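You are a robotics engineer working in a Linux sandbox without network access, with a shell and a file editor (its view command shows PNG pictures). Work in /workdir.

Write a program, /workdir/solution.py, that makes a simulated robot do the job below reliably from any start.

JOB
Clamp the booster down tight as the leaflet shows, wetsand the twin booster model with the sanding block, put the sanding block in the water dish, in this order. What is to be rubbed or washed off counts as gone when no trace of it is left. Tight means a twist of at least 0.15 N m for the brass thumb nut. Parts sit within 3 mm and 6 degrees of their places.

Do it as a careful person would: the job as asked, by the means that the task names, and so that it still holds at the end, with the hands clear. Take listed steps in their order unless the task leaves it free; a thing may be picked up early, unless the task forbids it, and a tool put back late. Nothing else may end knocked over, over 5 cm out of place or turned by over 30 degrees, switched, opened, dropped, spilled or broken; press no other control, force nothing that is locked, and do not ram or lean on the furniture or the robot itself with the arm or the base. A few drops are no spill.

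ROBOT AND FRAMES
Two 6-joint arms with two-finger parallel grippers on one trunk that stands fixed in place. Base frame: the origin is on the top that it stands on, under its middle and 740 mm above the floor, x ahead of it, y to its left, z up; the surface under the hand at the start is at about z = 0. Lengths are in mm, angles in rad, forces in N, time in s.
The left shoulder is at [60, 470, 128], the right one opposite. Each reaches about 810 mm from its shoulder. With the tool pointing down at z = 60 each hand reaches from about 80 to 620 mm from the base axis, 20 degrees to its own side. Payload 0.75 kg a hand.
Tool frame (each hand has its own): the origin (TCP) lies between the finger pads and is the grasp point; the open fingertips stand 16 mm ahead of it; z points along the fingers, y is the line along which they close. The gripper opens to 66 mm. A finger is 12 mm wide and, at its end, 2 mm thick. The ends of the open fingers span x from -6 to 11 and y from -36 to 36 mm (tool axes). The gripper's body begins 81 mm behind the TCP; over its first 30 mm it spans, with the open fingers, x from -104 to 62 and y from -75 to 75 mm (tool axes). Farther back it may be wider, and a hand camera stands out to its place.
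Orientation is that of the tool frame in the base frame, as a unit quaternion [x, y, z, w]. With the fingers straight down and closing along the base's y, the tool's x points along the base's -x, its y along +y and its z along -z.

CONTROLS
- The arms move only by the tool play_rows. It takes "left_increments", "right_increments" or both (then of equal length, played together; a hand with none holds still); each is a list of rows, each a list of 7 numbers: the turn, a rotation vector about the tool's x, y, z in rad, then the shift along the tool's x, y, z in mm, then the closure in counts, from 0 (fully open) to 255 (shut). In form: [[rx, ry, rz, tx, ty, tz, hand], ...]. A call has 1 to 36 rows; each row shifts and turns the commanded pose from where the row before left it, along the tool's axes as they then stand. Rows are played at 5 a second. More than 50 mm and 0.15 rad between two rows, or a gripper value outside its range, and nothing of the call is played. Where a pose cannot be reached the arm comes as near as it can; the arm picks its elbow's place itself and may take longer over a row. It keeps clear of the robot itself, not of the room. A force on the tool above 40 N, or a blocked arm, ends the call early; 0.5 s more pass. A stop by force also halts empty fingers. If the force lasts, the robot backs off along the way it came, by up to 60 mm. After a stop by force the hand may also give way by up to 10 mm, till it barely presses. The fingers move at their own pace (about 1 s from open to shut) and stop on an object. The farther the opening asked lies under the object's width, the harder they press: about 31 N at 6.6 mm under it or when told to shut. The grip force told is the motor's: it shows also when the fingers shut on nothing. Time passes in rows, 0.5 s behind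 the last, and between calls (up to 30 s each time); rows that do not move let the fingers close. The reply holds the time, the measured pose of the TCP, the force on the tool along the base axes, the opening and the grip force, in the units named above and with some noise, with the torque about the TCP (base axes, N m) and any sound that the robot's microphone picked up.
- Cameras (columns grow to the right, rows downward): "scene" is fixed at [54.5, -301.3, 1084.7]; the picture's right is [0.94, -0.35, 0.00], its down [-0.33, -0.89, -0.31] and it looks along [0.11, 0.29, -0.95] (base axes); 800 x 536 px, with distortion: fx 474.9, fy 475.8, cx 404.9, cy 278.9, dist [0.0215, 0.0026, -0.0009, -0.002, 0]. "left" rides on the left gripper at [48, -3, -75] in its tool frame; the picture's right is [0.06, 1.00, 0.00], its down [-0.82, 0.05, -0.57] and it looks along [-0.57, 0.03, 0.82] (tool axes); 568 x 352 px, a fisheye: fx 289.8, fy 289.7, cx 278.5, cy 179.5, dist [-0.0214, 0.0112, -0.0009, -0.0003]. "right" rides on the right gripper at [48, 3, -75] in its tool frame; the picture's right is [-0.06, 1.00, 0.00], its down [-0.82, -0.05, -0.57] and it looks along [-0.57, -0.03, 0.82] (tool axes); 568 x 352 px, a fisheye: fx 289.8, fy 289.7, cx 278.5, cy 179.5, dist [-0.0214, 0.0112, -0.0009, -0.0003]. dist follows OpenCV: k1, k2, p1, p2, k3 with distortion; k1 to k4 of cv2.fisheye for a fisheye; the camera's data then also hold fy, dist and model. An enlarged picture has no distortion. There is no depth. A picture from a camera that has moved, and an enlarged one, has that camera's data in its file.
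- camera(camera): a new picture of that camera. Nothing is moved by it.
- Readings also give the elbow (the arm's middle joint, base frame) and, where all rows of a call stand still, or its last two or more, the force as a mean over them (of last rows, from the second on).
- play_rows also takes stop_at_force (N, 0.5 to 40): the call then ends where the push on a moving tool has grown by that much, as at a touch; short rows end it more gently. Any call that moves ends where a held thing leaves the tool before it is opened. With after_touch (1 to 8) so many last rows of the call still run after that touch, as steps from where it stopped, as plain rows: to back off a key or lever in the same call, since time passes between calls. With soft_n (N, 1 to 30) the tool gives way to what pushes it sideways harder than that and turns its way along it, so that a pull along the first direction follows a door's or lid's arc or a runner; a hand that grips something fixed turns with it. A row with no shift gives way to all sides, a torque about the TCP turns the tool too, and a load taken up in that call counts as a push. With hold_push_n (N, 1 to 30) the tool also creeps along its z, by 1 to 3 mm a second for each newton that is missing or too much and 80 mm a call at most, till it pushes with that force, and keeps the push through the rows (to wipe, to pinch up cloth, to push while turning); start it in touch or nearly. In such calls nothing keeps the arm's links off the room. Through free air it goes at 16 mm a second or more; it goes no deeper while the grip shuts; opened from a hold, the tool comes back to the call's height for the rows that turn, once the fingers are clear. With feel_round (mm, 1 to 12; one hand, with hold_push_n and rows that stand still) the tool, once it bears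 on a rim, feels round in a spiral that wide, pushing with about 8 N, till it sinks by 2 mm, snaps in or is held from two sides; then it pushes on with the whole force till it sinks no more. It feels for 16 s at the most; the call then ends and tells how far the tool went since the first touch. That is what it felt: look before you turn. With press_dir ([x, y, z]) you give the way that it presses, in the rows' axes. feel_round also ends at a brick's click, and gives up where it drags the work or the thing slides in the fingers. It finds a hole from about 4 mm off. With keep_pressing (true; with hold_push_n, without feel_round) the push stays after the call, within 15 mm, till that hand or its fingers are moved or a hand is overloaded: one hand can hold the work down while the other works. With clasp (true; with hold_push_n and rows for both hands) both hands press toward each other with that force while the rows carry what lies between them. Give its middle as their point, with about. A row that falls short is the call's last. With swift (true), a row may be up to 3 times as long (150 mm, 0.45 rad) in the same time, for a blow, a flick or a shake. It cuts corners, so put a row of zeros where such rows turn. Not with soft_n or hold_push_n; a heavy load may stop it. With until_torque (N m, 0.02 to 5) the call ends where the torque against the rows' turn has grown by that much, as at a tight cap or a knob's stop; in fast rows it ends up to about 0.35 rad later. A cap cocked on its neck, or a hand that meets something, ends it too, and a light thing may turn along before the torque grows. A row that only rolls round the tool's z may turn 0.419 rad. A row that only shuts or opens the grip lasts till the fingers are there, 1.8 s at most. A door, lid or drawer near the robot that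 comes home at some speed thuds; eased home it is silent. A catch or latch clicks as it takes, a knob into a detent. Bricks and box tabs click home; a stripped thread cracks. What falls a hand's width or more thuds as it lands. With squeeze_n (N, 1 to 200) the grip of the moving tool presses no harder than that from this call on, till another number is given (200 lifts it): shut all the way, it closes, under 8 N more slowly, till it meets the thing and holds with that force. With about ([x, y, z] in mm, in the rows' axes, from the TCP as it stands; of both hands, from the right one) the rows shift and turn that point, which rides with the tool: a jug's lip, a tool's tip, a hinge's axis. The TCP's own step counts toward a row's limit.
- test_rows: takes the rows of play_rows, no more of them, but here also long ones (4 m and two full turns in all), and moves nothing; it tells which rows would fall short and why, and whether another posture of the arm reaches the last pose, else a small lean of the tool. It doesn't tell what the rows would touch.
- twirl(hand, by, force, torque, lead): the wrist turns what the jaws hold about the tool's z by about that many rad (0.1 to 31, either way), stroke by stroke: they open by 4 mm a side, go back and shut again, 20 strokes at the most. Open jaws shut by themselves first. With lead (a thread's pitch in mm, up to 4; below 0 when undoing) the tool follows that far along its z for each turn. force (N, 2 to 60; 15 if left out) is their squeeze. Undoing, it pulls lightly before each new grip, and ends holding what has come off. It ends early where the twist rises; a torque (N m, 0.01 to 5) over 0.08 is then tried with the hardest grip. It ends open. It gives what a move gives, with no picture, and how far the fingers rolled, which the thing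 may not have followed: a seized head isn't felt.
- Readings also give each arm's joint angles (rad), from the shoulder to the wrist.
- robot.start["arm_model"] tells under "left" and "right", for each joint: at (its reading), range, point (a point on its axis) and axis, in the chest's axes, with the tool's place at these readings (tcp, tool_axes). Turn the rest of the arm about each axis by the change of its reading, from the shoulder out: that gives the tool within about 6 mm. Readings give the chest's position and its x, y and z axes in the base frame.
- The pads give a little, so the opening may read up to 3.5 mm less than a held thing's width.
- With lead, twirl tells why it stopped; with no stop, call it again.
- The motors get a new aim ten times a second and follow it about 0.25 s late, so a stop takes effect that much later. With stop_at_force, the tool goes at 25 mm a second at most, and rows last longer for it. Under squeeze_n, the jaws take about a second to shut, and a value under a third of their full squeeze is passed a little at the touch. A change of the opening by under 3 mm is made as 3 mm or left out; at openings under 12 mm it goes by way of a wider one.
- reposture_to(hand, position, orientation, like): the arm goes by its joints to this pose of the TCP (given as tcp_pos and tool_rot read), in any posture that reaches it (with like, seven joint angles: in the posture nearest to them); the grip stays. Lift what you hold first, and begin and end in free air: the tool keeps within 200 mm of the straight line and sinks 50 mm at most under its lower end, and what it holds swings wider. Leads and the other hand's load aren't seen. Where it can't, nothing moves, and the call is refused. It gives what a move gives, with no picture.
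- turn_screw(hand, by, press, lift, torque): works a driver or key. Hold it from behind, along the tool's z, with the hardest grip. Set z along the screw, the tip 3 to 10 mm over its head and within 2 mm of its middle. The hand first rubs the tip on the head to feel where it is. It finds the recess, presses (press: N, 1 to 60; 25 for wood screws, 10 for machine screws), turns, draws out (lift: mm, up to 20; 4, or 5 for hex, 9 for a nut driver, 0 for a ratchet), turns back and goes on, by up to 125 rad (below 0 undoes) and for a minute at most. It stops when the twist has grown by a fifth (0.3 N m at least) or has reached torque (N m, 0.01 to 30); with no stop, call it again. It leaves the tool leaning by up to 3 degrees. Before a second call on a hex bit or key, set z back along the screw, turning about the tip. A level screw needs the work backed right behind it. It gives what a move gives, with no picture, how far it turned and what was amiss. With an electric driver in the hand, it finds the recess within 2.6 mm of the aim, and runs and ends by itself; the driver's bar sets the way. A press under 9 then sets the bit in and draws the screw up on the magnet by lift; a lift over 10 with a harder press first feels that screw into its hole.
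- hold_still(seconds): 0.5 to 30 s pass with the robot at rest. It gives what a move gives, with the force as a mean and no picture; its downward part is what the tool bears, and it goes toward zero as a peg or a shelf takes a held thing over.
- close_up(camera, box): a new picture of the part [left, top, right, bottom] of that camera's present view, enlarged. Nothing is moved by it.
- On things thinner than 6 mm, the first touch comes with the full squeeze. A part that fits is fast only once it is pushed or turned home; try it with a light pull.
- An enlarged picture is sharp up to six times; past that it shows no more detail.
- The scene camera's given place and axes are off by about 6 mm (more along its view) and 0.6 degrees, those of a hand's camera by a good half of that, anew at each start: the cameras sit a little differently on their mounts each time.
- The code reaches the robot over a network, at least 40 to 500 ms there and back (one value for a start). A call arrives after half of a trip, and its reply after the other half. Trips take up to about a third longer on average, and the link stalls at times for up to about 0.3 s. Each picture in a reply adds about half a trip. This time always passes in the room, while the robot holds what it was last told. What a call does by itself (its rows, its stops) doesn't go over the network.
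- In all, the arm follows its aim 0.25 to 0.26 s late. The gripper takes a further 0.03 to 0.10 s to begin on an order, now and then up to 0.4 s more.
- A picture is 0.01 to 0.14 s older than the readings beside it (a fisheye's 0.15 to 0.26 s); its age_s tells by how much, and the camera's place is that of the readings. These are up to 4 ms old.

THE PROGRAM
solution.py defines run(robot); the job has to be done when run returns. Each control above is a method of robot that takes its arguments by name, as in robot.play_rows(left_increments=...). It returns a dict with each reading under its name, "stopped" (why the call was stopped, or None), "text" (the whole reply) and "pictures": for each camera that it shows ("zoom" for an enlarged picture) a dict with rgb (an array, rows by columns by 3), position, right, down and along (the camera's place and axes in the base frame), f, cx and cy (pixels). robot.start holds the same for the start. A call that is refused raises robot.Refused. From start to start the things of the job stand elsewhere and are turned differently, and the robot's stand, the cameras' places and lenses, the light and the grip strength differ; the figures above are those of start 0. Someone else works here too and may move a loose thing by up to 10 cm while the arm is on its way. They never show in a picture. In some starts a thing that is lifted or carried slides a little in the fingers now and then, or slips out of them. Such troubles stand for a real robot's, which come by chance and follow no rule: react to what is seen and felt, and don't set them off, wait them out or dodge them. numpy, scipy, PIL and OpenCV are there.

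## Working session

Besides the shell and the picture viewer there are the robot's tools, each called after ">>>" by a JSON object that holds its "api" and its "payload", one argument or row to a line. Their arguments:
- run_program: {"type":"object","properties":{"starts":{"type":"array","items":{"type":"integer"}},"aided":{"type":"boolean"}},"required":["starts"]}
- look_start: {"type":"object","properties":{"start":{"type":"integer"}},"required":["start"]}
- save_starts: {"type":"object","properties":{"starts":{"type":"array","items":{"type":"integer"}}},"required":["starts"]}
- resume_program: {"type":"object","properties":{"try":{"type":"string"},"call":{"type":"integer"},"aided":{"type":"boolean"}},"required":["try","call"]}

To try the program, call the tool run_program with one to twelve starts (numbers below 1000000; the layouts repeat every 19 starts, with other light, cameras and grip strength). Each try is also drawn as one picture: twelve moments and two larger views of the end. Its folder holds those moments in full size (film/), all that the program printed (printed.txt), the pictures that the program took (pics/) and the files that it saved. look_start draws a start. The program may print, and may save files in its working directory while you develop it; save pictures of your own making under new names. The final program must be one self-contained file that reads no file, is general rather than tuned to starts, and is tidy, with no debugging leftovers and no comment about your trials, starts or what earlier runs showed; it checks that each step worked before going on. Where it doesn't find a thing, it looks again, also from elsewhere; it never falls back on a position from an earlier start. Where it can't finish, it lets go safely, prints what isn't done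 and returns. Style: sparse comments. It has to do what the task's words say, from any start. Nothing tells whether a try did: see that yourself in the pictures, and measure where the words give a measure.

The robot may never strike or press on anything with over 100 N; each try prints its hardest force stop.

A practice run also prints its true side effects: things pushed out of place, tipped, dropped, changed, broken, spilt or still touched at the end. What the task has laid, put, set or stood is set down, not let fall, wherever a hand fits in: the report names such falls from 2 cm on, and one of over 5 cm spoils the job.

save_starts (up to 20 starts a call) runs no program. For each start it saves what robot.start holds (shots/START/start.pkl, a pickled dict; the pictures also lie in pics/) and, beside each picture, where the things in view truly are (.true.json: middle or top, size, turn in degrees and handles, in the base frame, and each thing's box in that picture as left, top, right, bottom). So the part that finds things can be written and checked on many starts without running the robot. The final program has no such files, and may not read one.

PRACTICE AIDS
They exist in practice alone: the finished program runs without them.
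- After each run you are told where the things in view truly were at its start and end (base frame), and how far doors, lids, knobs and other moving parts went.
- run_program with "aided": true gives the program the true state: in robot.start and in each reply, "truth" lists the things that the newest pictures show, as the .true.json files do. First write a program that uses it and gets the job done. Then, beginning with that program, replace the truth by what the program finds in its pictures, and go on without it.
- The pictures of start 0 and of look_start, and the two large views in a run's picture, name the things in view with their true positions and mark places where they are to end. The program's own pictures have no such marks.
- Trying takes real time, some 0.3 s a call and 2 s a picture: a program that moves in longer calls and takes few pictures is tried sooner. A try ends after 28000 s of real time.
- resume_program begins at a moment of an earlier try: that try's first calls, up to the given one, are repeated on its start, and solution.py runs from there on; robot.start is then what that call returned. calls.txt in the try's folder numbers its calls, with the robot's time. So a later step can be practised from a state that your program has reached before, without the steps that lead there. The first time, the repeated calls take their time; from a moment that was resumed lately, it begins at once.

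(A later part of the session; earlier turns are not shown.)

```bash
cd /workdir && cat src/i_handling.py src/k_sanding.py src/y_dbg.py; cat lg.sh
```

```text
# ---------------------------------------------------------------- taking, carrying and setting down

HALF_TURN = turn(EZ, np.pi)


class Handler(Cell):
    def reach_cost(self, hand, T, grasp, above):
        """What speaks against holding a thing at T and coming from so high above; inf if it cannot be done."""
        tool = T @ grasp.T
        slack = hand.chain.slack(moved(tool, above * EZ))
        return grasp.cost + max(30 - slack, 0) / 8 if slack > 7 else np.inf

    def pose_cost(self, hand, thing, T, grasp, above, opening):
        tool, cost = T @ grasp.T, self.reach_cost(hand, T, grasp, above)
        joints = [hand.joints(moved(tool, h * EZ), 7, 0.1) for h in (0, above)] if cost < np.inf else [None]
        if any(q is None for q in joints) or np.abs(joints[0] - joints[1]).max() > 1.0:
            return np.inf
        if norm(np.linspace(hand.chain.shoulder, apply(tool, hand.chain.wrist), 30)[:, :2]).min() < 75:
            return np.inf
        room = min(self.world.clearance(moved(tool, h * EZ), opening, [thing]) for h in (0, 12))
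        return cost + max(9 - room, 0) / 2 + max(abs(joints[0][5]) - 2.4, 0) if room > 2 else np.inf

    def holds(self, thing, poses, above, upright=False):
        """All ways to hold the thing at each of the poses, as {(hand, grasp): cost}."""
        costs = {(hand, grasp): max(self.pose_cost(hand, thing, T, grasp, above, grasp.opening) for T in poses)
                 for hand in self.hands for grasp in GRASPS[thing.kind] if not (upright and grasp.pitch)}
        return {way: cost for way, cost in costs.items() if cost < np.inf}

    def spot_between(self, thing, givers, takers):
        """A free level place where one of the givers can set the thing down and one of the takers can take it."""
        turns = [0] if thing.kind == "nut" else range(0, 360, 15)
        spots = []
        for x, y, angle in itertools.product(range(100, 480, 20), range(-300, 301, 20), turns):
            T = pose((x, y, 0), rot(EZ * angle * DEG))
            T[2, 3] = self.world.ground(T[:3, 3])
            cost = sum(min(base + self.reach_cost(hand, T, grasp, 25) for (hand, grasp), base in ways[:12])
                       for ways in (givers, takers))
            if cost < np.inf:
                spots.append((cost + norm(T[:3, 3] - thing.T[:3, 3]) / 400, T))
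        for _, T in sorted(spots, key=lambda item: item[0]):
            if self.world.room_for(thing, T):
                best = [next((way for way, _ in ways[:12] if self.pose_cost(way[0], thing, T, way[1], 25, way[1].opening + 6) < np.inf), None)
                        for ways in (givers, takers)]
                if all(best):
                    return (*best[0], T)
        raise Mishap(f"there is no place to hand the {thing.kind} over")

    def pick(self, hand, thing, grasp):
        self.use(hand).open(grasp.opening)
        for _ in range(3):
            self.travel(hand, hand.lifted(thing.T @ grasp.T, 55))
            if norm(self.observe(hand, thing)[:3]) < 12:
                break
        if self.pose_cost(hand, thing, thing.T, grasp, 20, grasp.opening) == np.inf:
            return False
        hand.move(moved(thing.T @ grasp.T, 30 * EZ))
        self.observe(hand, thing)
        goal = thing.T @ grasp.T
        hand.move(moved(goal, 20 * EZ), 5)
        hand.settle(moved(goal, 20 * EZ), 1.0)
        if not hand.go_on(moved(goal, 2 * EZ), 4, stop_at_force=12):
            raise Mishap(f"the fingers met something beside the {thing.kind}")
        for _ in range(2):
            if hand.T[2, 3] > goal[2, 3] + 1.5:
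                hand.go_on(moved(hand.T, (goal[2, 3] + 0.8 - hand.T[2, 3]) * EZ), 2)
        hand.shut()
        dbg('shut', hand.gap, hand.reply[hand.side + '_grip_force'], offset(hand.T, goal)[:3])  #dbg
        hand.load, hand.grasp, hand.hold = thing, grasp, inv(grasp.T)
        hand.move(moved(hand.T, 20 * EZ), 7)
        hand.move(hand.lifted(hand.T, 30))
        self.check_hold(hand)
        return True

    def height_over(self, hand, T):
        return (inv(T) @ hand.T @ hand.hold)[2, 3]

    def release(self, hand, rise):
        thing, here = hand.load, hand.T
        thing.T, thing.doubt = here @ hand.hold, 4.0
        hand.open(hand.grasp.opening)
        hand.load = None
        dbg('opened', offset(hand.T, here)[:3])  #dbg
        hand.resync()
        dbg('resynced', offset(hand.T, here)[:3])  #dbg
        for height in (8, rise):
            hand.move(moved(here, height * EZ), 2 + height / 6)
            dbg('rose', offset(hand.T, moved(here, height * EZ))[:3])  #dbg

    def set_down(self, hand, T):
        self.travel(hand, moved(T @ inv(hand.hold), 22 * EZ))
        with contextlib.suppress(Mishap):
            self.check_hold(hand)
        hand.move(moved(T @ inv(hand.hold), 6 * EZ), 5)
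        hand.press(3, 10)
        dbg('set down, above by', self.height_over(hand, T))  #dbg
        self.release(hand, 22)

    def fetch(self, thing, targets, above):
        """Takes the thing so that it can go to all poses of one of the targets, handing it over if need be."""
        ends = [self.holds(thing, poses, above, thing.kind == "nut") for poses in targets]
        for _ in range(4):
            starts = self.holds(thing, [thing.T], 20)
            direct = [(starts[way] + cost, way, i) for i, end in enumerate(ends) for way, cost in end.items() if way in starts]
            if direct:
                _, (hand, grasp), i = min(direct, key=lambda item: item[0])
                dbg('direct', thing.kind, hand.side, grasp.pitch, _)  #dbg
                if self.pick(hand, thing, grasp):
                    return hand, i
                continue
            takers = sorted((item for end in ends for item in end.items()), key=lambda item: item[1])
            givers = sorted(starts.items(), key=lambda item: item[1])
            if not takers or not givers:
                break
            hand, grasp, T = self.spot_between(thing, givers, takers)
            dbg('via', thing.kind, hand.side, grasp.pitch, fmt(T))  #dbg
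            if self.pick(hand, thing, grasp):
                self.set_down(hand, T)
        raise Mishap(f"no hand can bring the {thing.kind} to its place")

    def put_aside(self, hand):
        """Sets the load down at the nearest free place."""
        thing = hand.load
        thing.T = hand.T @ hand.hold
        rest = inv(level(thing)) @ lying(thing)
        spots = [pose((x, y, 0), rot(EZ * a * DEG) @ level(thing)[:3, :3]) @ rest
                 for x, y, a in itertools.product(range(110, 480, 25), range(-400, 401, 25), (0, 45, -45, 90, -90))]
        for T in sorted(spots, key=lambda T: norm(offset(T, thing.T) * [1, 1, 0, 0, 0, 40])):
            T = moved(T, self.world.ground(T[:3, 3]) * EZ)
            if self.world.room_for(thing, T) and self.pose_cost(hand, thing, T, hand.grasp, 25, hand.grasp.opening + 6) < np.inf:
                return self.set_down(hand, T)
        raise Mishap(f"there is no place to put the {thing.kind} down")

    def free_hands(self):
        """Gets both hands empty and up into free air."""
        for hand in self.hands:
            hand.send(hand.rows_to(hand.aim))
            if hand.load and hand.gap < hand.grasp.width - 9:
                hand.load = None
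            if not hand.load and hand.closure == 255:
                hand.open(hand.gap + 12)
            hand.move(hand.chain.forward(self.raised(hand, hand.q) + hand.error), 8, free=False)
        for hand in self.hands:
            if hand.load:
                self.put_aside(hand)


# ---------------------------------------------------------------- wet sanding

ZONES = [(y, ends) for y in (TUBE_Y, -TUBE_Y) for ends in ((-40, -8), (22, 44))]
LIGHT_PUSH = 3.7
RUBBING = 3600.0


def grain(view, booster):
    """The fine pattern on top of both tubes, unrolled at 3 px a mm, without their seams."""
    x, angle = np.meshgrid(np.arange(-65 * 3, 73 * 3) / 3, np.arange(-30, 31) / 3 / TUBE_R)
    strips = []
    for y in (TUBE_Y, -TUBE_Y):
        points = apply(booster, np.stack([x, y + TUBE_R * np.sin(angle), TUBE_R * (1 + np.cos(angle))], -1))
        strip = np.log(sample(view.rgb.mean(2).astype(np.float32), view.pixels(points)) + 10)
        strip = cv2.GaussianBlur(strip, (0, 0), 0.9) - cv2.GaussianBlur(strip, (0, 0), 4.5)
        strip -= cv2.blur(strip, (36, 1))
        seams = strip[9:-9].mean(0)
        strips.append((strip - seams) * ~ndimage.binary_dilation(np.abs(seams) > 0.02, iterations=6))
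    return np.array(strips)


def traces(before, after):
    """For five stretches of each tube, the share of its first specks that is still there."""
    shares = np.zeros((2, 5))
    for tube, k in np.ndindex(shares.shape):
        first, second = before[:, tube, 9:-9, 12 + 78 * k:90 + 78 * k]
        match = cv2.matchTemplate(after[:, tube, :, 78 * k:102 + 78 * k].mean(0), (first + second) / 2, cv2.TM_CCORR)
        shares[tube, k] = match.max() / max((first * second).sum(), 1e-6)
    return shares


class Sander(Job):
    def __init__(self, robot):
        super().__init__(robot)
        self.specks, self.zones = None, list(ZONES)
        self.facing, self.touch_height = np.eye(4), 4.0

    def photograph(self):
        """Two pictures of the tubes' grain from the scene camera."""
        for hand in self.hands:
            self.park(hand, 0)
        booster, whole = self.world.all("booster")[0], View(self.robot.start["pictures"]["scene"])
        middle = whole.pixels(booster.centre - self.scene_shift)
        box = np.clip([middle - whole.size / 12, middle + whole.size / 12], 0, whole.size).astype(int).ravel().tolist()
        views = [View(self.robot.close_up(camera="scene", box=box)["pictures"]["zoom"]) for _ in range(2)]
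        for view in views:
            view.T = moved(view.T, self.scene_shift)
        fit = self.find(views[0], self.world.plate)
        dbg_snap(views, booster.T, fit.T @ booster.seat)  #dbg
        if fit.score < 0.35:
            raise Mishap("the plate is not where it was seen")
        return np.array([grain(view, fit.T @ booster.seat) for view in views])

    def on_tube(self, x, y, height=0.0):
        """The block's pose on a tube, a little to the outside to clear the struts between them."""
        return self.world.all("booster")[0].T @ shift(x, y + 2 * np.sign(y), 2 * TUBE_R + height)

    def take_block(self):
        block = self.world.all("block")[0]
        for hand in self.hands:
            if hand.load is block:
                return hand
        facings = [np.eye(4), HALF_TURN]
        hand, i = self.fetch(block, [[self.on_tube(x, y) @ facing for y, ends in ZONES for x in ends] for facing in facings], 30)
        self.facing = facings[i]
        return hand

    def in_dish(self, hand):
        """The block's pose on the dish's floor that suits the wrist best."""
        floor = self.world.all("dish")[0].T @ shift(z=DISH_FLOOR)
        poses = [floor @ turn(EZ, a * DEG) for a in range(0, 360, 10)]
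        joints = [hand.joints(moved(T @ inv(hand.hold), 70 * EZ), 7, 0.2) for T in poses]
        ways = [(abs(q[5] - hand.q[5]), T) for q, T in zip(joints, poses) if q is not None]
        if not ways:
            raise Mishap(f"the {hand.side} arm does not reach the dish")
        return min(ways, key=lambda item: item[0])[1]

    def over_dish(self, hand):
        dish = self.world.all("dish")[0]
        self.travel(self.use(hand), moved(self.in_dish(hand) @ inv(hand.hold), 70 * EZ))
        view = hand.look(np.vstack([dish.outline(dish.doubt), apply(hand.T @ hand.hold, hand.load.shape.points)]))
        self.check_hold(hand, view)
        self.observe(hand, dish, view)
        goal = self.in_dish(hand)
        hand.move(moved(goal @ inv(hand.hold), 40 * EZ), 10)
        return goal

    def dip(self, hand):
        goal = self.over_dish(hand) @ inv(hand.hold)
        hand.move(moved(goal, 3 * EZ), 8)
        self.robot.hold_still(seconds=1)
        hand.move(moved(goal, 45 * EZ), 8)

    def rub(self, hand, y, ends, push):
        """Short strokes, their height steered by how much more the tool bears than on the same stroke in free air."""
        def tool(x, aside=0.0, height=0.0):
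            return self.on_tube(x, y + aside, height) @ self.facing @ inv(hand.hold)

        self.travel(hand, tool(np.mean(ends), height=45))
        self.sight(hand, np.eye(4))
        inward = unit((hand.chain.shoulder - hand.T[:3, 3]) * [1, 1, 0]) @ self.on_tube(0, 0)[:3, :3]
        # The slant keeps shoulder and elbow sliding, so that their friction is the same on each stroke.
        track = np.linspace(*(ends if inward[0] > 0 else ends[::-1]), 6), np.linspace(-4, 4, 6) * inward[1]
        poses = [tool(*spot) for spot in zip(*track)]
        # Pushed away from the shoulder, the block tends to dig in.
        strokes, pushes, gains = (poses, poses[::-1]), (push, push - 1), (0.4, 0.2)
        clear = (self.touch_height + 5) * EZ
        hand.move(moved(poses[0], clear + 2 * EZ), 7)
        leads, idle, bears, work = np.tile(clear + EZ, (2, 1)), np.zeros(2), np.zeros(2), 0.0
        for number in range(100):
            way = number % 2
            order = [way, 1 - way, way] if work > 500 and bears.max() < push + 2 else [way]
            force = hand.stroke([(strokes[k], leads[k]) for k in order])[2]
            miss = offset(strokes[way][-1], hand.T)[:3]
            if number < 6:
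                leads[way] += 0.7 * (miss + clear)
                idle[way] = force if number < 4 else (force + idle[way]) / 2
                continue
            bears[way] = force - idle[way]
            leads[way, :2] = np.clip(leads[way, :2] + 0.4 * miss[:2], -12, 12)
            if bears.max() < 1:
                leads[:, 2] -= 0.6
            else:
                leads[way, 2] += np.clip(gains[way] * (bears[way] - pushes[way]), -1, 3)
                work += np.clip(bears[order], 0, push).sum() * np.ptp(ends)
            dbg('rub', number, len(order), 'bears %.1f' % bears[way], 'miss', miss, 'lead', leads[way], round(work))  #dbg
            if miss[2] > 8 or work > RUBBING:
                break
        hand.move(moved(hand.T, 25 * EZ), 8, free=False)
        if work <= RUBBING:
            self.touch_height = 4.0
            raise Mishap("the block does not bear on the tube")
        self.touch_height = max(-miss[2], 0)

    def sand(self):
        if self.specks is None:
            self.specks = self.photograph()
        for number in range(4):
            while self.zones:
                hand = self.take_block()
                self.dip(hand)
                self.rub(hand, *self.zones[0], LIGHT_PUSH + 0.3 * number)
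                self.zones.pop(0)
                checkpoint(self, 'zone')  #dbg
            left = traces(self.specks, self.photograph())
            dbg('traces', (100 * left).round().tolist())  #dbg
            self.zones = [zone for zone, share in zip(ZONES, left[:, [[0, 1, 2], [2, 3, 4]]].max(-1).ravel()) if share > 0.3]
            if not self.zones:
                return
        print("sanding: specks may be left on the booster")

    def block_in_dish(self):
        block, dish = self.world.all("block")[0], self.world.all("dish")[0]
        return norm((block.centre - dish.centre)[:2]) < 28

    def leave_block(self):
        if any(hand.load for hand in self.hands) or not self.block_in_dish():
            hand = self.take_block()
            block, goal = hand.load, self.over_dish(hand)
            hand.move(moved(goal @ inv(hand.hold), 6 * EZ), 6)
            hand.press(2, 10)
            dbg('in dish, above by', self.height_over(hand, goal))  #dbg
            self.release(hand, 60)
            self.observe(hand, block)
        if not self.block_in_dish():
            raise Mishap("the block is not in the dish")
#dbgfile
import pickle, time, base64
np.set_printoptions(precision=1, suppress=True, linewidth=220)
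DBG = dict(calls=0, pics=0, fits=[], job=None, verbose=False, t=0)
def dbg(*a): print(f"[{DBG['calls']}]", *a, file=LOGFILE, flush=True)
LOGFILE = open('log.txt', 'w')
def fmt(T): return f"{T[:3,3]} ypr{Rotation.from_matrix(T[:3,:3]).as_euler('ZYX',degrees=True)}"
def dbg_call(hand, options):
    r = hand.reply
    if r['stopped'] or 'short' in r['text'] or DBG['verbose'] or set(options) - {'squeeze_n'}:
        extra = [l for l in r['text'].split('\n') if not l.startswith(('t:', 'left_', 'right_', 'chest', 'stops so')) and 'joints allow' not in l]
        if not getattr(hand, 'quiet', 0): dbg(hand.side[0], {k: v for k, v in options.items() if k != 'press_dir'}, 'at', hand.T[:3, 3], 'f', hand.force, 'gap', hand.gap, ' '.join(extra)[:330])
def dbg_view(view, gap=0): view.call = DBG['calls']; view.gap = round(gap)
def dbg_fit(view, thing, fit, *more):
    DBG['fits'].append(dict(call=getattr(view, 'call', DBG['calls']), kind=thing.kind, cam=view.T.copy(), T=fit.T, guess=thing.T.copy(), score=fit.score, tool=getattr(view, 'tool', None), gap=getattr(view, 'gap', 14), blockers=[(next((k for k, s in SHAPES.items() if s is b[0]), None), b[1]) for b in view.blockers]))
    dbg('fit', thing.kind, f'{fit.score:.2f}/{fit.sight:.2f}', *(more or (fmt(fit.T), 'moved', offset(fit.T, thing.T)[:3])))
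class Counted:
    def __init__(s, robot): s.r = robot; s.start = robot.start; s.Refused = robot.Refused
    def __getattr__(s, name):
        def call(**kw):
            DBG['calls'] += 1
            out = getattr(s.r, name)(**kw); DBG['t'] = out.get('t', DBG['t'])
            if 'truth' in out: DBG['truth'] = out['truth']
            return out
        return call
KINDS = {'cradle plate': 'plate', 'twin booster model': 'booster', 'blue saddle': 'saddle', 'orange clamp bar': 'bar', 'brass thumb nut': 'nut', 'sanding block': 'block', 'water dish': 'dish', 'sanding board': 'board'}
def truth_world(world, truth):
    world.things = []
    for t in truth:
        if t['name'] in KINDS:
            th = Thing(KINDS[t['name']], pose((*t['centre'][:2], t['centre'][2] - SHAPES[KINDS[t['name']]].centre[2]), rot(EZ * t['yaw'] * DEG)), 8.0)
            if th.kind == 'board': world.board = th
            else: world.things.append(th)
def checkpoint(job, name):
    w = job.world
    keep = lambda o, skip: {k: v for k, v in vars(o).items() if k not in skip}
    state = dict(calls=DBG['calls'], name=name, board=w.board.T, things=[keep(t, ('shape',)) for t in w.things], job=keep(job, ('robot', 'world', 'hands')),
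                 start={k: v for k, v in job.robot.start.items() if k in ('arm_model', 'chest position')}, lens={k: {**p, 'rgb': np.zeros((*p['rgb'].shape[:2], 0))} for k, p in job.robot.start['pictures'].items()},
                 hands=[dict(keep(h, ('robot', 'chain', 'lens', 'load', 'grasp', 'reply')), load=w.things.index(h.load) if h.load else None, grasp=vars(h.grasp) if h.load else None) for h in job.hands])
    pickle.dump(state, open(f"ck_{DBG['calls']}.pkl", 'wb')); dbg('CHECKPOINT', name, 't', DBG['t'], 'cpu', round(time.process_time()))
def restore(robot, make):
    state = pickle.loads(base64.b64decode(RESUME))
    robot.start = {**robot.start, **state['start'], 'pictures': state['lens']}
    job = make(robot); w = job.world; DBG['calls'] = state['calls']
    w.board = Thing('board', state['board'])
    for d in state['things']:
        t = Thing(d['kind'], d['T']); vars(t).update(d); w.things.append(t)
    vars(job).update(state['job'])
    for h, d in zip(job.hands, state['hands']):
        vars(h).update(d); h.load = w.things[d['load']] if d['load'] is not None else None
        if h.load: h.grasp = Grasp((0, 0, 0), EX, 0); vars(h.grasp).update(d['grasp'])
    return job
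def dbg_snap(views, T, fitted): pickle.dump(([dict(rgb=v.rgb, T=v.T, f=v.f, c=v.c) for v in views], T, fitted), open(f"snap_{DBG['calls']}.pkl", 'wb'))
def dbg_trouble(name, trouble):
    import traceback
    dbg('MISHAP', name, repr(trouble), '' if isinstance(trouble, Mishap) else traceback.format_exc()[-600:])
    pickle.dump(DBG['fits'], open('fits.pkl', 'wb'))
def dbg_end(): pickle.dump(DBG['fits'], open('fits.pkl', 'wb')); dbg('END t', DBG['t'], 'cpu', round(time.process_time()))
RESUME = None
#!/bin/bash
grep -v -E "candidate|survey|adjust|tips" runs/$1*/log.txt | sed -E 's/ypr//; s/ +/ /g; s/the commanded pose now.*//; s/\[ /[/g' | grep -v -E "${2:-zzzz}" | cut -c1-${3:-180}
```

```bash
cd /workdir && ./lg.sh 036_start110 "settle|resynced|\] rose|opened" 200 | tail -110
```

```text
[158] r {'hold_push_n': 5} at [293.8 -167.4 64.9] f [0.1, -0.5, 3.4] gap 13.7 
[158] pressed [-0.9 0.6 18.2 0.2 0.3 0.3]
[159] r {'hold_push_n': 5} at [294.5 -167.7 45.7] f [-0.6, -0.9, 12.7] gap 13.7 
[159] pressed [-0.2 0.4 -1. 0.4 0.3 0.6]
[164] fit saddle 0.84/0.86 seat [0.6 0. -0.8 0.2 -1.5 0.5]
[164] CHECKPOINT fitting a saddle t 324.5 cpu 44
[164] direct saddle left 0 2.353004964843735
[172] fit saddle 0.94/1.00 [151.8 227.5 -0.5] [84.7 0.2 0.3] moved [2. -0.6 -1. ]
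[174] fit saddle 0.91/1.00 [151.7 227.6 -0.1] [84.7 0. 0.1] moved [-0. 0.1 -0.1]
[180] l {'stop_at_force': 12} at [154.6 226.6 22.5] f [0.9, -0.8, 2.2] gap 30.4 
[183] shut 13.7 29.2 [-0.2 -0.4 0. ]
[186] fit saddle 0.85/0.86 hold [0.9 -0. 0.4 0.4 0.2 0.3]
[190] fit saddle 0.79/0.85 hold [0.8 0. 0.5 0.3 0.3 0.3]
[190] fit plate 0.70/0.25 [299.4 -73.4 9.1] [89.6 -0.2 -0.7] moved [0.3 0.1 -0.4]
[192] fit saddle 0.81/0.86 hold [0.8 0.1 0.5 0.3 0.2 0.3]
[192] fit plate 0.71/0.25 [299.7 -73.4 9. ] [89.6 -0.2 -0.7] moved [0.2 0. -0.1]
[195] l {'hold_push_n': 5} at [295. 21.8 45. ] f [0.1, 0.7, 5.3] gap 13.7 
[195] pressed [-0.9 0.3 0.2 0.2 -0.2 0.3]
[200] fit saddle 0.85/0.90 seat [-1.1 -0.5 2. 0.2 0.7 0.3]
[200] CHECKPOINT fitting a saddle t 395.1 cpu 47
[200] direct booster left -10 5.892251203331953
[205] fit booster 0.69/0.66 [428.7 199. 8.5] [-90.3 0.5 -2.6] moved [0.2 0.1 -0.9]
[207] fit booster 0.73/0.62 [428.6 199.3 8.2] [-90.2 0.9 -2.7] moved [-1. 0.6 0. ]
[210] l {'stop_at_force': 12} at [406.8 216.6 33. ] f [1.2, -0.8, 2.7] gap 38.5 
[213] shut 29.2 29.5 [-0.2 -0.5 -0.2]
[216] fit booster 0.63/0.52 hold [0. -0.4 -0.7 1.3 -0.1 0.1]
[220] fit booster 0.64/0.52 hold [0.3 -0.4 -0.7 1.1 -0.2 0.1]
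[220] fit plate 0.50/0.22 [300.1 -72.9 8.6] [89.5 -0.1 -0.4] moved [0.4 0.5 -0.4]
[224] fit booster 0.63/0.52 hold [0.3 -0.4 -0.6 1.1 -0.1 0.1]
[227] l {'stop_at_force': 10} at [277.1 -56.3 87.8] f [0.8, -1.4, 1.7] gap 29.2 
[233] l {'hold_push_n': 5} at [276.5 -55.7 59.2] f [-0.9, 2.9, 5.8] gap 29.2 
[233] pressed [-0.6 -0.1 2.4 -0.1 -0.2 0. ]
[238] fit booster 0.71/0.62 seat [-0.6 0.3 1.9 2.4 0. 0. ]
[238] CHECKPOINT fitting a booster t 462.3 cpu 50
[238] via bar left 0 [180. 80. 0.] [0. 0. 0.]
[243] fit bar 0.89/0.67 [217.1 279.1 4.4] [77.7 0.9 -4.6] moved [0.9 -1.2 -2.1]
[245] fit bar 0.88/0.67 [217.6 278.9 3.7] [77.6 1.8 -4.5] moved [0.5 -0.2 -0.7]
[248] l {'stop_at_force': 12} at [218.3 279.5 36.5] f [-0.5, -1.1, 1.9] gap 30.2 
[251] shut 13.3 28.8 [-0.6 -0.1 -0. ]
[254] fit bar 0.84/0.47 hold [0.3 -0.1 -0.3 0.4 -1.2 0.2]
[258] fit bar 0.79/0.48 hold [0.4 -0.1 -0.4 0.8 -1.2 0.2]
[260] l {'hold_push_n': 3} at [179.5 75.5 29.5] f [-0.1, -0.4, 2.0] gap 13.3 
[260] set down, above by -0.4837860022267009
[264] direct bar right 0 3.4310760075378965
[272] fit bar 0.75/0.63 [180.6 78.1 -0.8] [-0.1 2. -0.4] moved [1. -1.6 -0.3]
[274] fit bar 0.74/0.61 [180.5 77.8 -0.7] [-0.1 1.2 -0.1] moved [-0.5 -0.2 -0.7]
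[280] r {'stop_at_force': 12} at [180.4 81.8 33.2] f [1.2, 2.0, 3.2] gap 29.5 
[283] shut 13.3 28.9 [-0.3 0.5 -0.4]
[286] fit bar 0.84/0.50 hold [-0.9 -0.1 1.1 0.1 0. -0.1]
[290] fit bar 0.84/0.50 hold [-0.3 -0. 0.4 -0.1 0.2 0. ]
[290] fit plate 0.77/0.19 [299.2 -73.4 10.6] [89.4 0.8 -0.4] moved [-0.9 -0.5 1.9]
[292] fit bar 0.84/0.50 hold [-0.3 0. 0.4 -0.1 0.2 0. ]
[292] fit plate 0.78/0.18 [299.1 -73.3 10.7] [89.5 0.8 -0.3] moved [-0.1 0.1 0.1]
[298] r {'hold_push_n': 5} at [295.1 -167.5 89.9] f [0.0, 0.0, 12.1] gap 13.3 
[298] pressed [0. -0.3 -1.5 0. 0.2 0.1]
[303] fit bar 0.89/0.57 seat [-0.1 0.4 -2.2 -0.2 -0.2 0.1]
[303] CHECKPOINT fitting a bar t 585.0 cpu 60
[303] direct bar left 0 1.349999999999902
[311] fit bar 0.89/0.68 [180.6 345.5 -0.9] [120.6 1.7 1. ] moved [1.2 -2. -1.2]
[313] fit bar 0.85/0.63 [180.6 345.8 -0.8] [120.6 0.7 1.1] moved [0.2 0.1 -0.8]
[316] l {'stop_at_force': 12} at [182.7 348.2 32.4] f [0.2, 0.2, 2.7] gap 30.4 
[319] shut 13.3 29.3 [-1. 1. 0.3]
[322] fit bar 0.81/0.49 hold [0.6 -0.1 1. 0.7 0.2 0. ]
[326] fit bar 0.82/0.49 hold [0.7 -0.1 0.8 0.7 0.6 0. ]
[326] fit plate 0.77/0.18 [299.6 -72.5 7.8] [89.5 -0.3 -0.5] moved [0.6 0.7 -2.9]
[328] fit bar 0.85/0.49 hold [0.7 -0. 0.8 0.4 0.4 0.1]
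[328] fit plate 0.75/0.20 [299.9 -72.7 9.4] [89.6 -0.3 -0.9] moved [0.3 -0.2 1.6]
[333] l {'hold_push_n': 5} at [302.5 21.5 89.9] f [-0.6, 1.0, 5.3] gap 13.3 
[333] pressed [-0.2 -0.4 0.1 -0.3 -0.5 0.2]
[338] fit bar 0.90/0.59 seat [-0.2 0.1 -0.1 0.7 0.5 0.1]
[338] CHECKPOINT fitting a bar t 647.8 cpu 63
[338] direct nut right 0 0.5362663032710913
[346] fit nut 0.70/0.81 [432.2 -35.1 9.5] [-0.3 0.4 1.2] moved [-0.5 -2.4 2.2]
[348] fit nut 0.71/0.80 [432.1 -35.3 9.2] [0.6 0.3 0.7] moved [-0.1 -0.1 -0.2]
[354] r {'stop_at_force': 12} at [432.5 -35.3 33.1] f [2.1, 1.0, 2.6] gap 42.5 
[357] shut 25.4 28.7 [-0.5 -0.2 -3.7]
[360] fit nut 0.64/0.59 hold [-1.4 -0. -2.8 0.1 -1.8 0.1]
[364] fit nut 0.56/0.59 hold [-1.3 -0. -2.9 0.2 -1.4 0.1]
[364] fit plate 0.75/0.17 [299.2 -73.5 10. ] [89.5 0.7 -0.5] moved [-0.7 -0.8 0.5]
[366] fit nut 0.63/0.59 hold [-1.2 -0.1 -3. 0.5 -1.3 0.2]
[366] fit plate 0.74/0.17 [299. -73.7 9.2] [89.5 0.7 -0.6] moved [-0.2 -0.2 -0.8]
[369] r {'hold_push_n': 5} at [298. -167.6 105.4] f [-0.2, -1.6, 1.5] gap 25.4 
[369] pressed [0.1 -0.1 6.5 0.1 -0.3 0.1]
[370] twirl [296. -166.4 100.9] 40.0 20.595 7 None
[371] twirl [294.6 -166.7 103.1] 66.1 9.425 4 None
[372] twirl [295.4 -167.5 103.2] 38.7 8.744 5 the twist at the wrist rose to the torque asked for
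[376] CHECKPOINT fitting a nut t 900.6 cpu 67
[376] direct nut right 0 1.0655726918391082
[381] fit nut 0.76/0.82 [438.9 -327.9 7.2] [2.9 -0.7 -0.3] moved [-2.2 1.4 -0.4]
[383] fit nut 0.76/0.80 [438.8 -328.5 9.2] [3.9 0.1 0.9] moved [0. -0.4 1.2]
[386] r {'stop_at_force': 12} at [440.5 -327.3 34.7] f [0.8, 0.0, 1.7] gap 41.8 
[389] shut 24.7 29.5 [1.4 1.4 -0. ]
[392] fit nut 0.83/0.57 hold [0.7 0.1 0.4 -0.4 -1. 0.1]
[396] fit nut 0.60/0.57 hold [0.8 0. 0.4 -0. -0.6 0. ]
[396] fit plate 0.78/0.16 [299.1 -75.2 9.8] [89.3 -0.4 -0.6] moved [0.1 -1.5 0.6]
[398] fit nut 0.62/0.58 hold [0.8 0. 0.4 -0.1 -0.7 0.2]
[398] fit plate 0.90/0.16 [299.1 -75.1 9.7] [89.3 -0.5 -0.6] moved [-0.1 0.1 -0.1]
[404] r {'hold_push_n': 5} at [298.1 19.6 108.7] f [2.2, 6.0, 10.4] gap 24.7 
[404] pressed [0. 0.6 6.4 0.4 -0.5 0.2]
[405] twirl [296.7 20.1 98.8] 39.2 6.999 7 None
[406] twirl [296.1 19.9 98.9] 24.8 0.244 3 the arm has no room for the strokes
[407] twirl [296.4 20.4 86.2] 21.1 2.042 4 the arm has no room for the strokes
[408] twirl [297.8 20.7 125.7] 66.1 0.227 1 the force on the tool changed by as much as was asked; the commanded pose is now the measured one
[409] twirl [297.6 21.2 127.8] 0.0 0.0 0 the jaws are shut, and hold nothing
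[409] MISHAP fitting a nut Mishap('the nut does not get tight') 
[478] MISHAP fitting a nut Mishap('not all things are found') 
[545] MISHAP fitting a nut Mishap('not all things are found') 
[612] MISHAP fitting a nut Mishap('not all things are found') 
[679] MISHAP fitting a nut Mishap('not all things are found') 
[690] END t 1702.7 cpu 216
```

```bash
cd /workdir && ./lg.sh 036_start101 "settle|resynced|\] rose|opened|\] rub" 200 | tail -130; ls runs/036_start110 runs/036_start101 | head -80
```

```text
[278] l {'stop_at_force': 12} at [294.2 203. 40.9] f [0.6, -1.4, 2.6] gap 29.5 
[281] shut 13.3 26.6 [-0.6 -0.2 0.5]
[284] fit bar 0.86/0.51 hold [-0.9 0.1 4.4 0. -0.5 0.1]
[286] l {} at [254.5 83.6 103.3] f [-1.1, 2.2, -0.6] gap 0.0 stopped in row 6 (left hand): the held thing left the tool; the commanded pose is now the measured one
[286] MISHAP fitting a bar Mishap('the left arm was stopped on its way') 
[310] direct bar right 20 7.313853866255849
[316] fit bar 0.92/0.64 [271.8 121.1 5.2] [31.9 -3. -0.6] moved [3.7 -2.1 -2. ]
[318] fit bar 0.92/0.57 [270.1 120.9 6.6] [31.9 0.9 0.3] moved [-1. -0.2 -1.4]
[323] r {'stop_at_force': 12} at [274. 116. 37.8] f [-2.5, -5.8, 0.7] gap 30.2 
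[325] shut 13.3 27.1 [-0.3 0.3 -1.3]
[328] fit bar 0.90/0.41 hold [-0.1 -0.1 0.1 0.2 0.7 -0.2]
[332] fit bar 0.86/0.42 hold [-0.7 -0.1 1.8 -0. 0.9 -0.1]
[332] fit plate 0.95/0.13 [283. -229.2 6.7] [10.6 -0.4 -0.5] moved [0.2 2.3 0.8]
[334] fit bar 0.85/0.42 hold [-0.7 -0. 1.8 -0.1 0.8 -0.2]
[334] fit plate 0.95/0.13 [282.7 -229.1 6.4] [10.7 -0.4 -0.5] moved [-0.3 0.1 -0.2]
[339] r {'hold_push_n': 5} at [189.4 -252. 89.9] f [0.6, -1.3, 2.7] gap 13.3 
[339] pressed [-0.6 0.3 4.9 0.1 0.2 0.1]
[340] r {'hold_push_n': 5} at [189.7 -251.8 87.9] f [-0.7, -1.9, 3.4] gap 13.3 
[340] pressed [-0.2 0.6 2.9 0.2 -0.1 0.1]
[345] fit bar 0.93/0.61 seat [0.5 1.1 3.4 1. -0.1 0.1]
[345] CHECKPOINT fitting a bar t 651.5 cpu 71
[345] via bar left 0 [180. 80. 0.] [0. 0. 0.]
[354] fit bar 0.87/0.68 [186.3 246.4 2.6] [91.7 -5.2 -6.2] moved [5.6 1.6 -2.8]
[356] fit bar 0.86/0.68 [185.3 244.9 3.8] [91.3 -0.1 -5.3] moved [-0.9 -1.6 1.2]
[360] l {'stop_at_force': 12} at [185.6 244.1 35.7] f [0.7, -1.0, 3.0] gap 29.9 
[362] shut 13.3 26.9 [-0.1 -0.5 0.8]
[365] fit bar 0.85/0.51 hold [-0.5 0.1 1.2 0.3 0. 0.4]
[369] fit bar 0.87/0.51 hold [-0.5 0.2 1.3 0.2 -0.2 0.4]
[371] l {'hold_push_n': 3} at [179.9 77. 31.9] f [0.8, -1.2, 2.5] gap 13.3 
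[371] set down, above by 0.045206734704130724
[375] direct bar right 0 3.368645470985456
[383] fit bar 0.82/0.68 [179.8 79.9 -0.4] [0.3 1.8 -0.2] moved [-0.3 0.2 -0.5]
[385] fit bar 0.82/0.62 [179.8 80.1 -0.5] [0.3 1.6 -0.4] moved [-0.4 0.2 -0.5]
[392] r {'stop_at_force': 12} at [180.6 83.6 32.5] f [0.4, -2.3, 2.5] gap 30.2 
[396] shut 13.3 27.0 [0.6 1.5 -0.6]
[399] fit bar 0.84/0.46 hold [0.8 -0.2 1.1 0.1 0.2 0. ]
[403] fit bar 0.92/0.45 hold [1.2 -0. 3.1 -0.1 -1. -0.1]
[403] fit plate 0.80/0.23 [281.5 -231.6 8.1] [10.4 -0.5 -0.7] moved [-1.2 -2.5 1.6]
[405] fit bar 0.92/0.45 hold [1.2 -0. 3.2 -0.1 -1. -0.1]
[405] fit plate 0.83/0.21 [281.7 -231.4 6.2] [10.4 -0.6 -0.3] moved [0.2 0.2 -1.9]
[411] r {'hold_push_n': 5} at [375.5 -218.5 91.9] f [-1.0, -0.9, 3.1] gap 13.3 
[411] pressed [0.5 0.4 2.6 0. -0.1 0. ]
[416] fit bar 0.93/0.58 seat [0.6 0.4 2.8 0.1 -0.1 0. ]
[416] CHECKPOINT fitting a bar t 780.0 cpu 79
[416] direct nut right 0 0.0
[421] fit nut 0.76/0.81 [471.8 -211.9 8.1] [1.4 0.3 1.1] moved [-1.5 -2.7 0.8]
[423] fit nut 0.76/0.80 [471.7 -211.9 8. ] [2.1 0.4 1.1] moved [-0.1 0. -0. ]
[428] r {'stop_at_force': 12} at [471.1 -211.8 30.8] f [0.9, 0.8, 3.1] gap 42.1 
[431] shut 25.2 27.5 [-0.8 0.3 -0.6]
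[434] fit nut 0.72/0.57 hold [-0. 0. 0.7 -0. -0.9 -0. ]
[438] fit nut 0.63/0.57 hold [0.1 0. 0.5 -0. -0.5 0. ]
[438] fit plate 0.83/0.17 [284.3 -229. 9.9] [10.5 -0.6 -0.5] moved [2.7 2.4 3.7]
[440] fit nut 0.61/0.58 hold [0.2 0. 0.4 -0.1 -0.5 0.1]
[440] fit plate 0.82/0.19 [284.3 -228.9 8.9] [10.4 -0.5 -0.6] moved [-0. 0. -1.]
[446] r {'hold_push_n': 5} at [189.3 -244.9 114.1] f [-1.3, 0.6, 0.5] gap 25.2 
[446] pressed [-0.5 0.1 14.3 0. -0.1 0. ]
[447] r {'hold_push_n': 5} at [188.4 -244.9 106.6] f [-1.7, 0.3, 3.5] gap 24.8 
[447] pressed [-1.4 0. 6.7 -0. 0. 0.1]
[448] twirl [188.6 -249.2 102.5] 65.9 12.741 5 None
[449] twirl [187.7 -246. 95.6] 65.5 8.744 4 None
[450] twirl [189.6 -245.6 88.4] 65.5 3.002 4 None
[451] twirl [190.6 -241.5 91. ] 65.9 0.192 2 the twist at the wrist rose to the torque asked for
[455] CHECKPOINT fitting a nut t 1101.0 cpu 84
[455] direct nut right 0 0.0
[460] fit nut 0.78/0.81 [488.4 -442.6 8.2] [3.4 0.4 1. ] moved [-4.8 -1.6 0.7]
[462] fit nut 0.77/0.80 [488.5 -442.5 7.7] [4.6 0.5 1.2] moved [0.1 0.2 -0.4]
[466] r {'stop_at_force': 12} at [488.5 -442.4 31.2] f [1.0, 0.3, 2.6] gap 42.1 
[469] shut 25.2 27.1 [-0.9 -0. -1.1]
[472] fit nut 0.85/0.57 hold [-0.3 0.1 0.3 -0.3 -1.3 -0. ]
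[476] fit nut 0.75/0.58 hold [-0.2 0.1 0.3 -0.5 -0.9 -0. ]
[476] fit plate 0.80/0.17 [281.2 -228.9 8.6] [11.9 -0.8 -0.4] moved [-3.1 0.1 -0.3]
[478] fit nut 0.73/0.57 hold [-0.3 0.1 0.4 -0.3 -1.1 -0. ]
[478] fit plate 0.79/0.17 [280.7 -228.8 10.4] [11.9 -1. -0.4] moved [-0.5 0.1 1.8]
[482] r {'hold_push_n': 5} at [371.6 -209.6 108.1] f [-1.0, -0.6, 3.0] gap 25.2 
[482] pressed [-0.2 -0.7 4.2 0.1 -0.1 -0.2]
[483] twirl [371.1 -209.2 106.4] 59.8 9.948 7 None
[484] twirl [371. -209.2 105.3] 38.9 15.708 6 None
[485] twirl [370.8 -209.4 106.5] 38.9 13.963 8 the twist at the wrist rose to the torque asked for
[489] CHECKPOINT fitting a nut t 1352.0 cpu 87
[494] fit plate 0.94/0.36 [283.9 -227.4 -3.5] [12.2 -0.6 -0.1] moved [3.2 1.3 -13.9]
[494] direct block right 0 0.0
[499] fit block 0.76/1.00 [72.8 -285.4 3.5] [51.9 -10.7 -0.7] moved [-0.3 4.8 1.3]
[501] fit block 0.64/1.00 [73.8 -283.2 1.1] [51.3 -18.2 -1. ] moved [1. 2.2 -2.4]
[506] r {'stop_at_force': 12} at [70.2 -286.2 28. ] f [-0.5, -0.3, 3.4] gap 44.6 
[509] shut 25.9 27.4 [0.2 -0.8 0.8]
[512] fit block 0.82/0.82 hold [2.8 0.1 0. -0.8 19.1 -0.3]
[516] fit block 0.90/0.81 hold [2.7 -0. 0.2 -0.6 18.9 -0.2]
[516] fit dish 0.68/0.83 [275.8 -462.9 10. ] [-0. 0.1 -0.3] moved [-4.1 1.4 0.8]
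[524] fit block 0.83/0.81 hold [2.7 0.1 0. -0.8 18.7 -0.3]
[524] fit plate 0.92/0.07 [283.6 -227.6 6.4] [11.6 -0.6 -0.5] moved [2.9 1.1 -4. ]
[524] MISHAP sanding Mishap('the plate is not where it was seen') 
[532] fit block 0.65/0.81 hold [3. 0.1 -0.4 -0.8 19.3 -0.3]
[534] r {'hold_push_n': 3} at [256.9 -125.5 33.5] f [0.2, 2.0, 3.7] gap 25.9 
[534] set down, above by 0.279989699050887
[556] direct block right 0 0.0
[562] fit block 0.78/1.00 [259.1 -125.9 10.6] [12.8 -5.8 -0. ] moved [1.4 -1.8 2.2]
[564] fit block 0.63/1.00 [260.2 -125.7 8.6] [12.1 -7.3 -1.8] moved [1.1 0.2 -2. ]
[570] r {'stop_at_force': 12} at [259.8 -124.9 37.1] f [0.4, 0.2, 2.7] gap 43.9 
[573] shut 26.3 27.0 [-0.5 0.5 -1. ]
[576] fit block 0.71/0.79 hold [0.1 -0.1 0.9 -0.1 8. -0. ]
[580] fit block 0.92/0.79 hold [-0.2 -0.1 1.4 -0.1 7.1 -0. ]
[580] fit dish 0.69/0.77 [275.5 -462.8 9.8] [-0. 0.6 0.1] moved [-4.3 1.4 0.7]
[588] fit block 0.83/0.79 hold [-0.1 -0. 1.2 -0.3 7.6 -0.1]
[588] fit plate 0.71/0.17 [282.2 -228. 6.3] [11.7 -0.7 -0.5] moved [1.5 0.8 -4.2]
[629] CHECKPOINT zone t 1648.0 cpu 101
[633] fit block 0.89/0.79 hold [0.4 -0.2 0.9 0.2 9.2 -0.1]
[633] fit dish 0.68/0.71 [275.4 -463. 9.9] [0.1 0.6 -0. ] moved [-0.1 -0.2 0.1]
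[641] fit block 0.76/0.79 hold [0.2 -0.1 1.1 0. 8.5 -0.1]
[641] fit plate 0.79/0.15 [283.8 -228.1 6.4] [11.6 -0.8 -0.5] moved [1.6 -0.1 0.1]
[684] CHECKPOINT zone t 1829.2 cpu 102
[688] fit block 0.93/0.79 hold [0.7 -0.2 3.1 0.2 9.5 0.1]
[688] fit dish 0.69/0.72 [275.7 -463.1 9.6] [-0.1 0.4 -0.1] moved [0.3 -0.1 -0.3]
[696] fit block 0.78/0.79 hold [0.8 -0.1 2.9 0.2 9.6 -0.1]
[696] fit plate 0.91/0.13 [275.4 -229.6 7.4] [11.6 -0.7 -0.5] moved [-8.4 -1.4 1. ]
[739] CHECKPOINT zone t 2001.5 cpu 104
[743] fit block 0.88/0.79 hold [4.9 -0.2 5.4 0.3 11. -0. ]
[743] fit dish 0.68/0.75 [275.2 -463.1 10.1] [-0.2 0.5 0. ] moved [-0.5 -0. 0.5]
[751] fit block 0.72/0.79 hold [5. -0.2 5.3 0.4 11.2 0.1]
[751] fit plate 0.87/0.13 [283.8 -230.7 6.7] [11.3 -0.7 -0.5] moved [8.4 -1.1 -0.7]
[797] CHECKPOINT zone t 2195.5 cpu 106
[806] fit plate 0.93/0.36 [278. -230.8 -3.1] [12. -0.6 -0.1] moved [-5.7 -0.1 -9.8]
[806] traces [[7.0, 3.0, 4.0, 4.0, 7.0], [7.0, 5.0, 6.0, 7.0, 13.0]]
[806] CHECKPOINT sanding t 2209.4 cpu 106
[810] fit block 0.89/0.80 hold [6.2 -0.3 7.4 0.4 13. 0. ]
[810] fit dish 0.64/0.71 [274.9 -463.8 9.8] [-0.4 0.6 -0.2] moved [-0.2 -0.7 -0.3]
[813] r {'hold_push_n': 2} at [276.1 -460.5 46.8] f [0.1, 0.3, 3.3] gap 25.9 
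[813] in dish, above by -1.6773637495675828
[818] fit block 0.76/0.70 [273.9 -459.3 14.8] [0.9 -8.2 4.2] moved [0.1 1.3 1.7]
[818] CHECKPOINT putting the block in the dish t 2226.7 cpu 107
[829] END t 2239.5 cpu 107
runs/036_start101:
calls.txt
ck_107.pkl
ck_149.pkl
ck_217.pkl
ck_264.pkl
ck_345.pkl
ck_416.pkl
ck_455.pkl
ck_489.pkl
ck_629.pkl
ck_684.pkl
ck_69.pkl
ck_739.pkl
ck_797.pkl
ck_806.pkl
ck_818.pkl
film
film.png
fits.pkl
log.txt
pics
printed.txt
snap_494.pkl
snap_806.pkl
solution.py

runs/036_start110:
calls.txt
ck_164.pkl
ck_200.pkl
ck_238.pkl
ck_303.pkl
ck_338.pkl
ck_376.pkl
ck_66.pkl
ck_99.pkl
film
film.png
fits.pkl
log.txt
pics
printed.txt
solution.py
```

View /workdir/runs/036_start110/film.png

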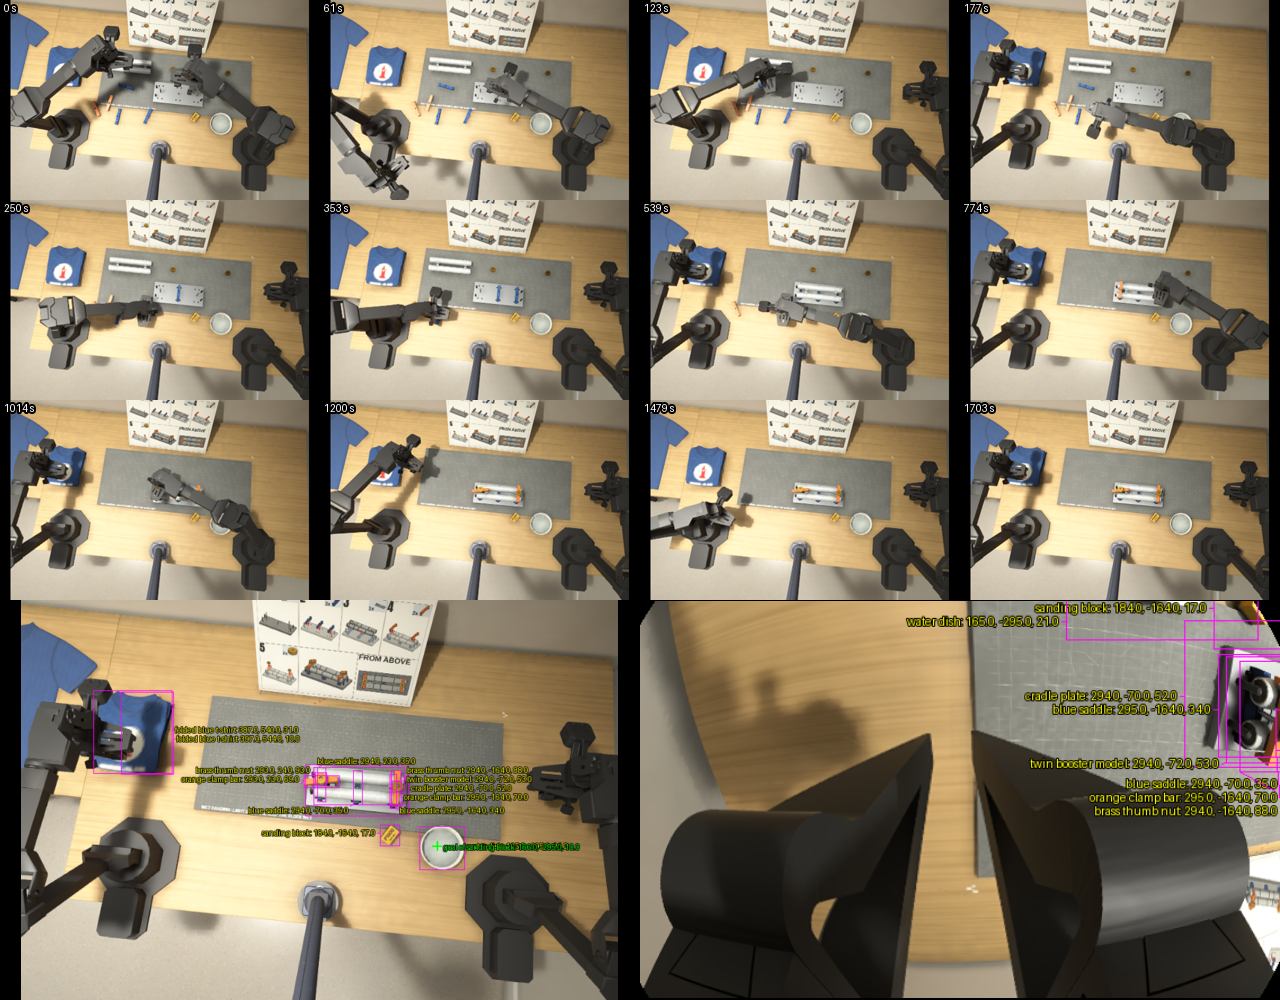

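```bash
cd /workdir && sed -n 366,412p runs/036_start110/calls.txt | cut -c1-220; cat runs/036_start110/printed.txt; ls runs/036_start110/film; sed -n 444,456p runs/036_start101/calls.txt | cut -c1-220;  sed -n 480,488p runs/036_start101/calls.txt | cut -c1-220
```

```text
366 700.8 s close_up
367 703.9 s play_rows
368 706.1 s play_rows
369 709.5 s play_rows
370 774.2 s twirl
371 845.7 s twirl
372 895.0 s twirl
373 896.1 s play_rows
374 897.1 s reposture_to
375 898.8 s play_rows
376 900.6 s play_rows
377 902.0 s play_rows
378 903.2 s play_rows
379 908.8 s play_rows
380 910.0 s play_rows
381 910.4 s close_up
382 912.8 s play_rows
383 913.1 s close_up
384 915.1 s play_rows
385 917.4 s play_rows
386 919.4 s play_rows
387 920.8 s play_rows
388 922.2 s play_rows
389 923.5 s play_rows
390 925.1 s play_rows
391 926.7 s play_rows
392 927.0 s close_up
393 928.5 s play_rows
394 932.9 s play_rows
395 934.1 s play_rows
396 934.4 s close_up
397 936.5 s play_rows
398 936.8 s close_up
399 940.0 s play_rows
400 942.2 s play_rows
401 944.5 s play_rows
402 946.7 s play_rows
403 949.0 s play_rows
404 952.5 s play_rows
405 1013.9 s twirl
406 1040.4 s twirl
407 1079.5 s twirl
408 1120.3 s twirl
409 1124.7 s twirl
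410 1125.8 s play_rows
411 1127.0 s play_rows
412 1128.0 s play_rows
fitting a nut: the nut does not get tight
fitting a nut: not all things are found
fitting a nut: not all things are found
fitting a nut: not all things are found
fitting a nut: not all things are found
Not done: fitting a nut; sanding; putting the block in the dish
00_0s.png
01_61s.png
02_123s.png
03_177s.png
04_250s.png
05_353s.png
06_539s.png
07_774s.png
08_1014s.png
09_1200s.png
10_1479s.png
11_1703s.png
444 829.8 s play_rows
445 831.9 s play_rows
446 835.3 s play_rows
447 838.2 s play_rows
448 898.1 s twirl
449 972.3 s twirl
450 1044.4 s twirl
451 1095.5 s twirl
452 1096.8 s play_rows
453 1097.8 s reposture_to
454 1099.3 s play_rows
455 1101.0 s play_rows
456 1102.2 s play_rows
480 1139.8 s play_rows
481 1142.0 s play_rows
482 1145.3 s play_rows
483 1208.2 s twirl
484 1270.1 s twirl
485 1346.8 s twirl
486 1347.8 s play_rows
487 1348.7 s reposture_to
488 1350.3 s play_rows
```

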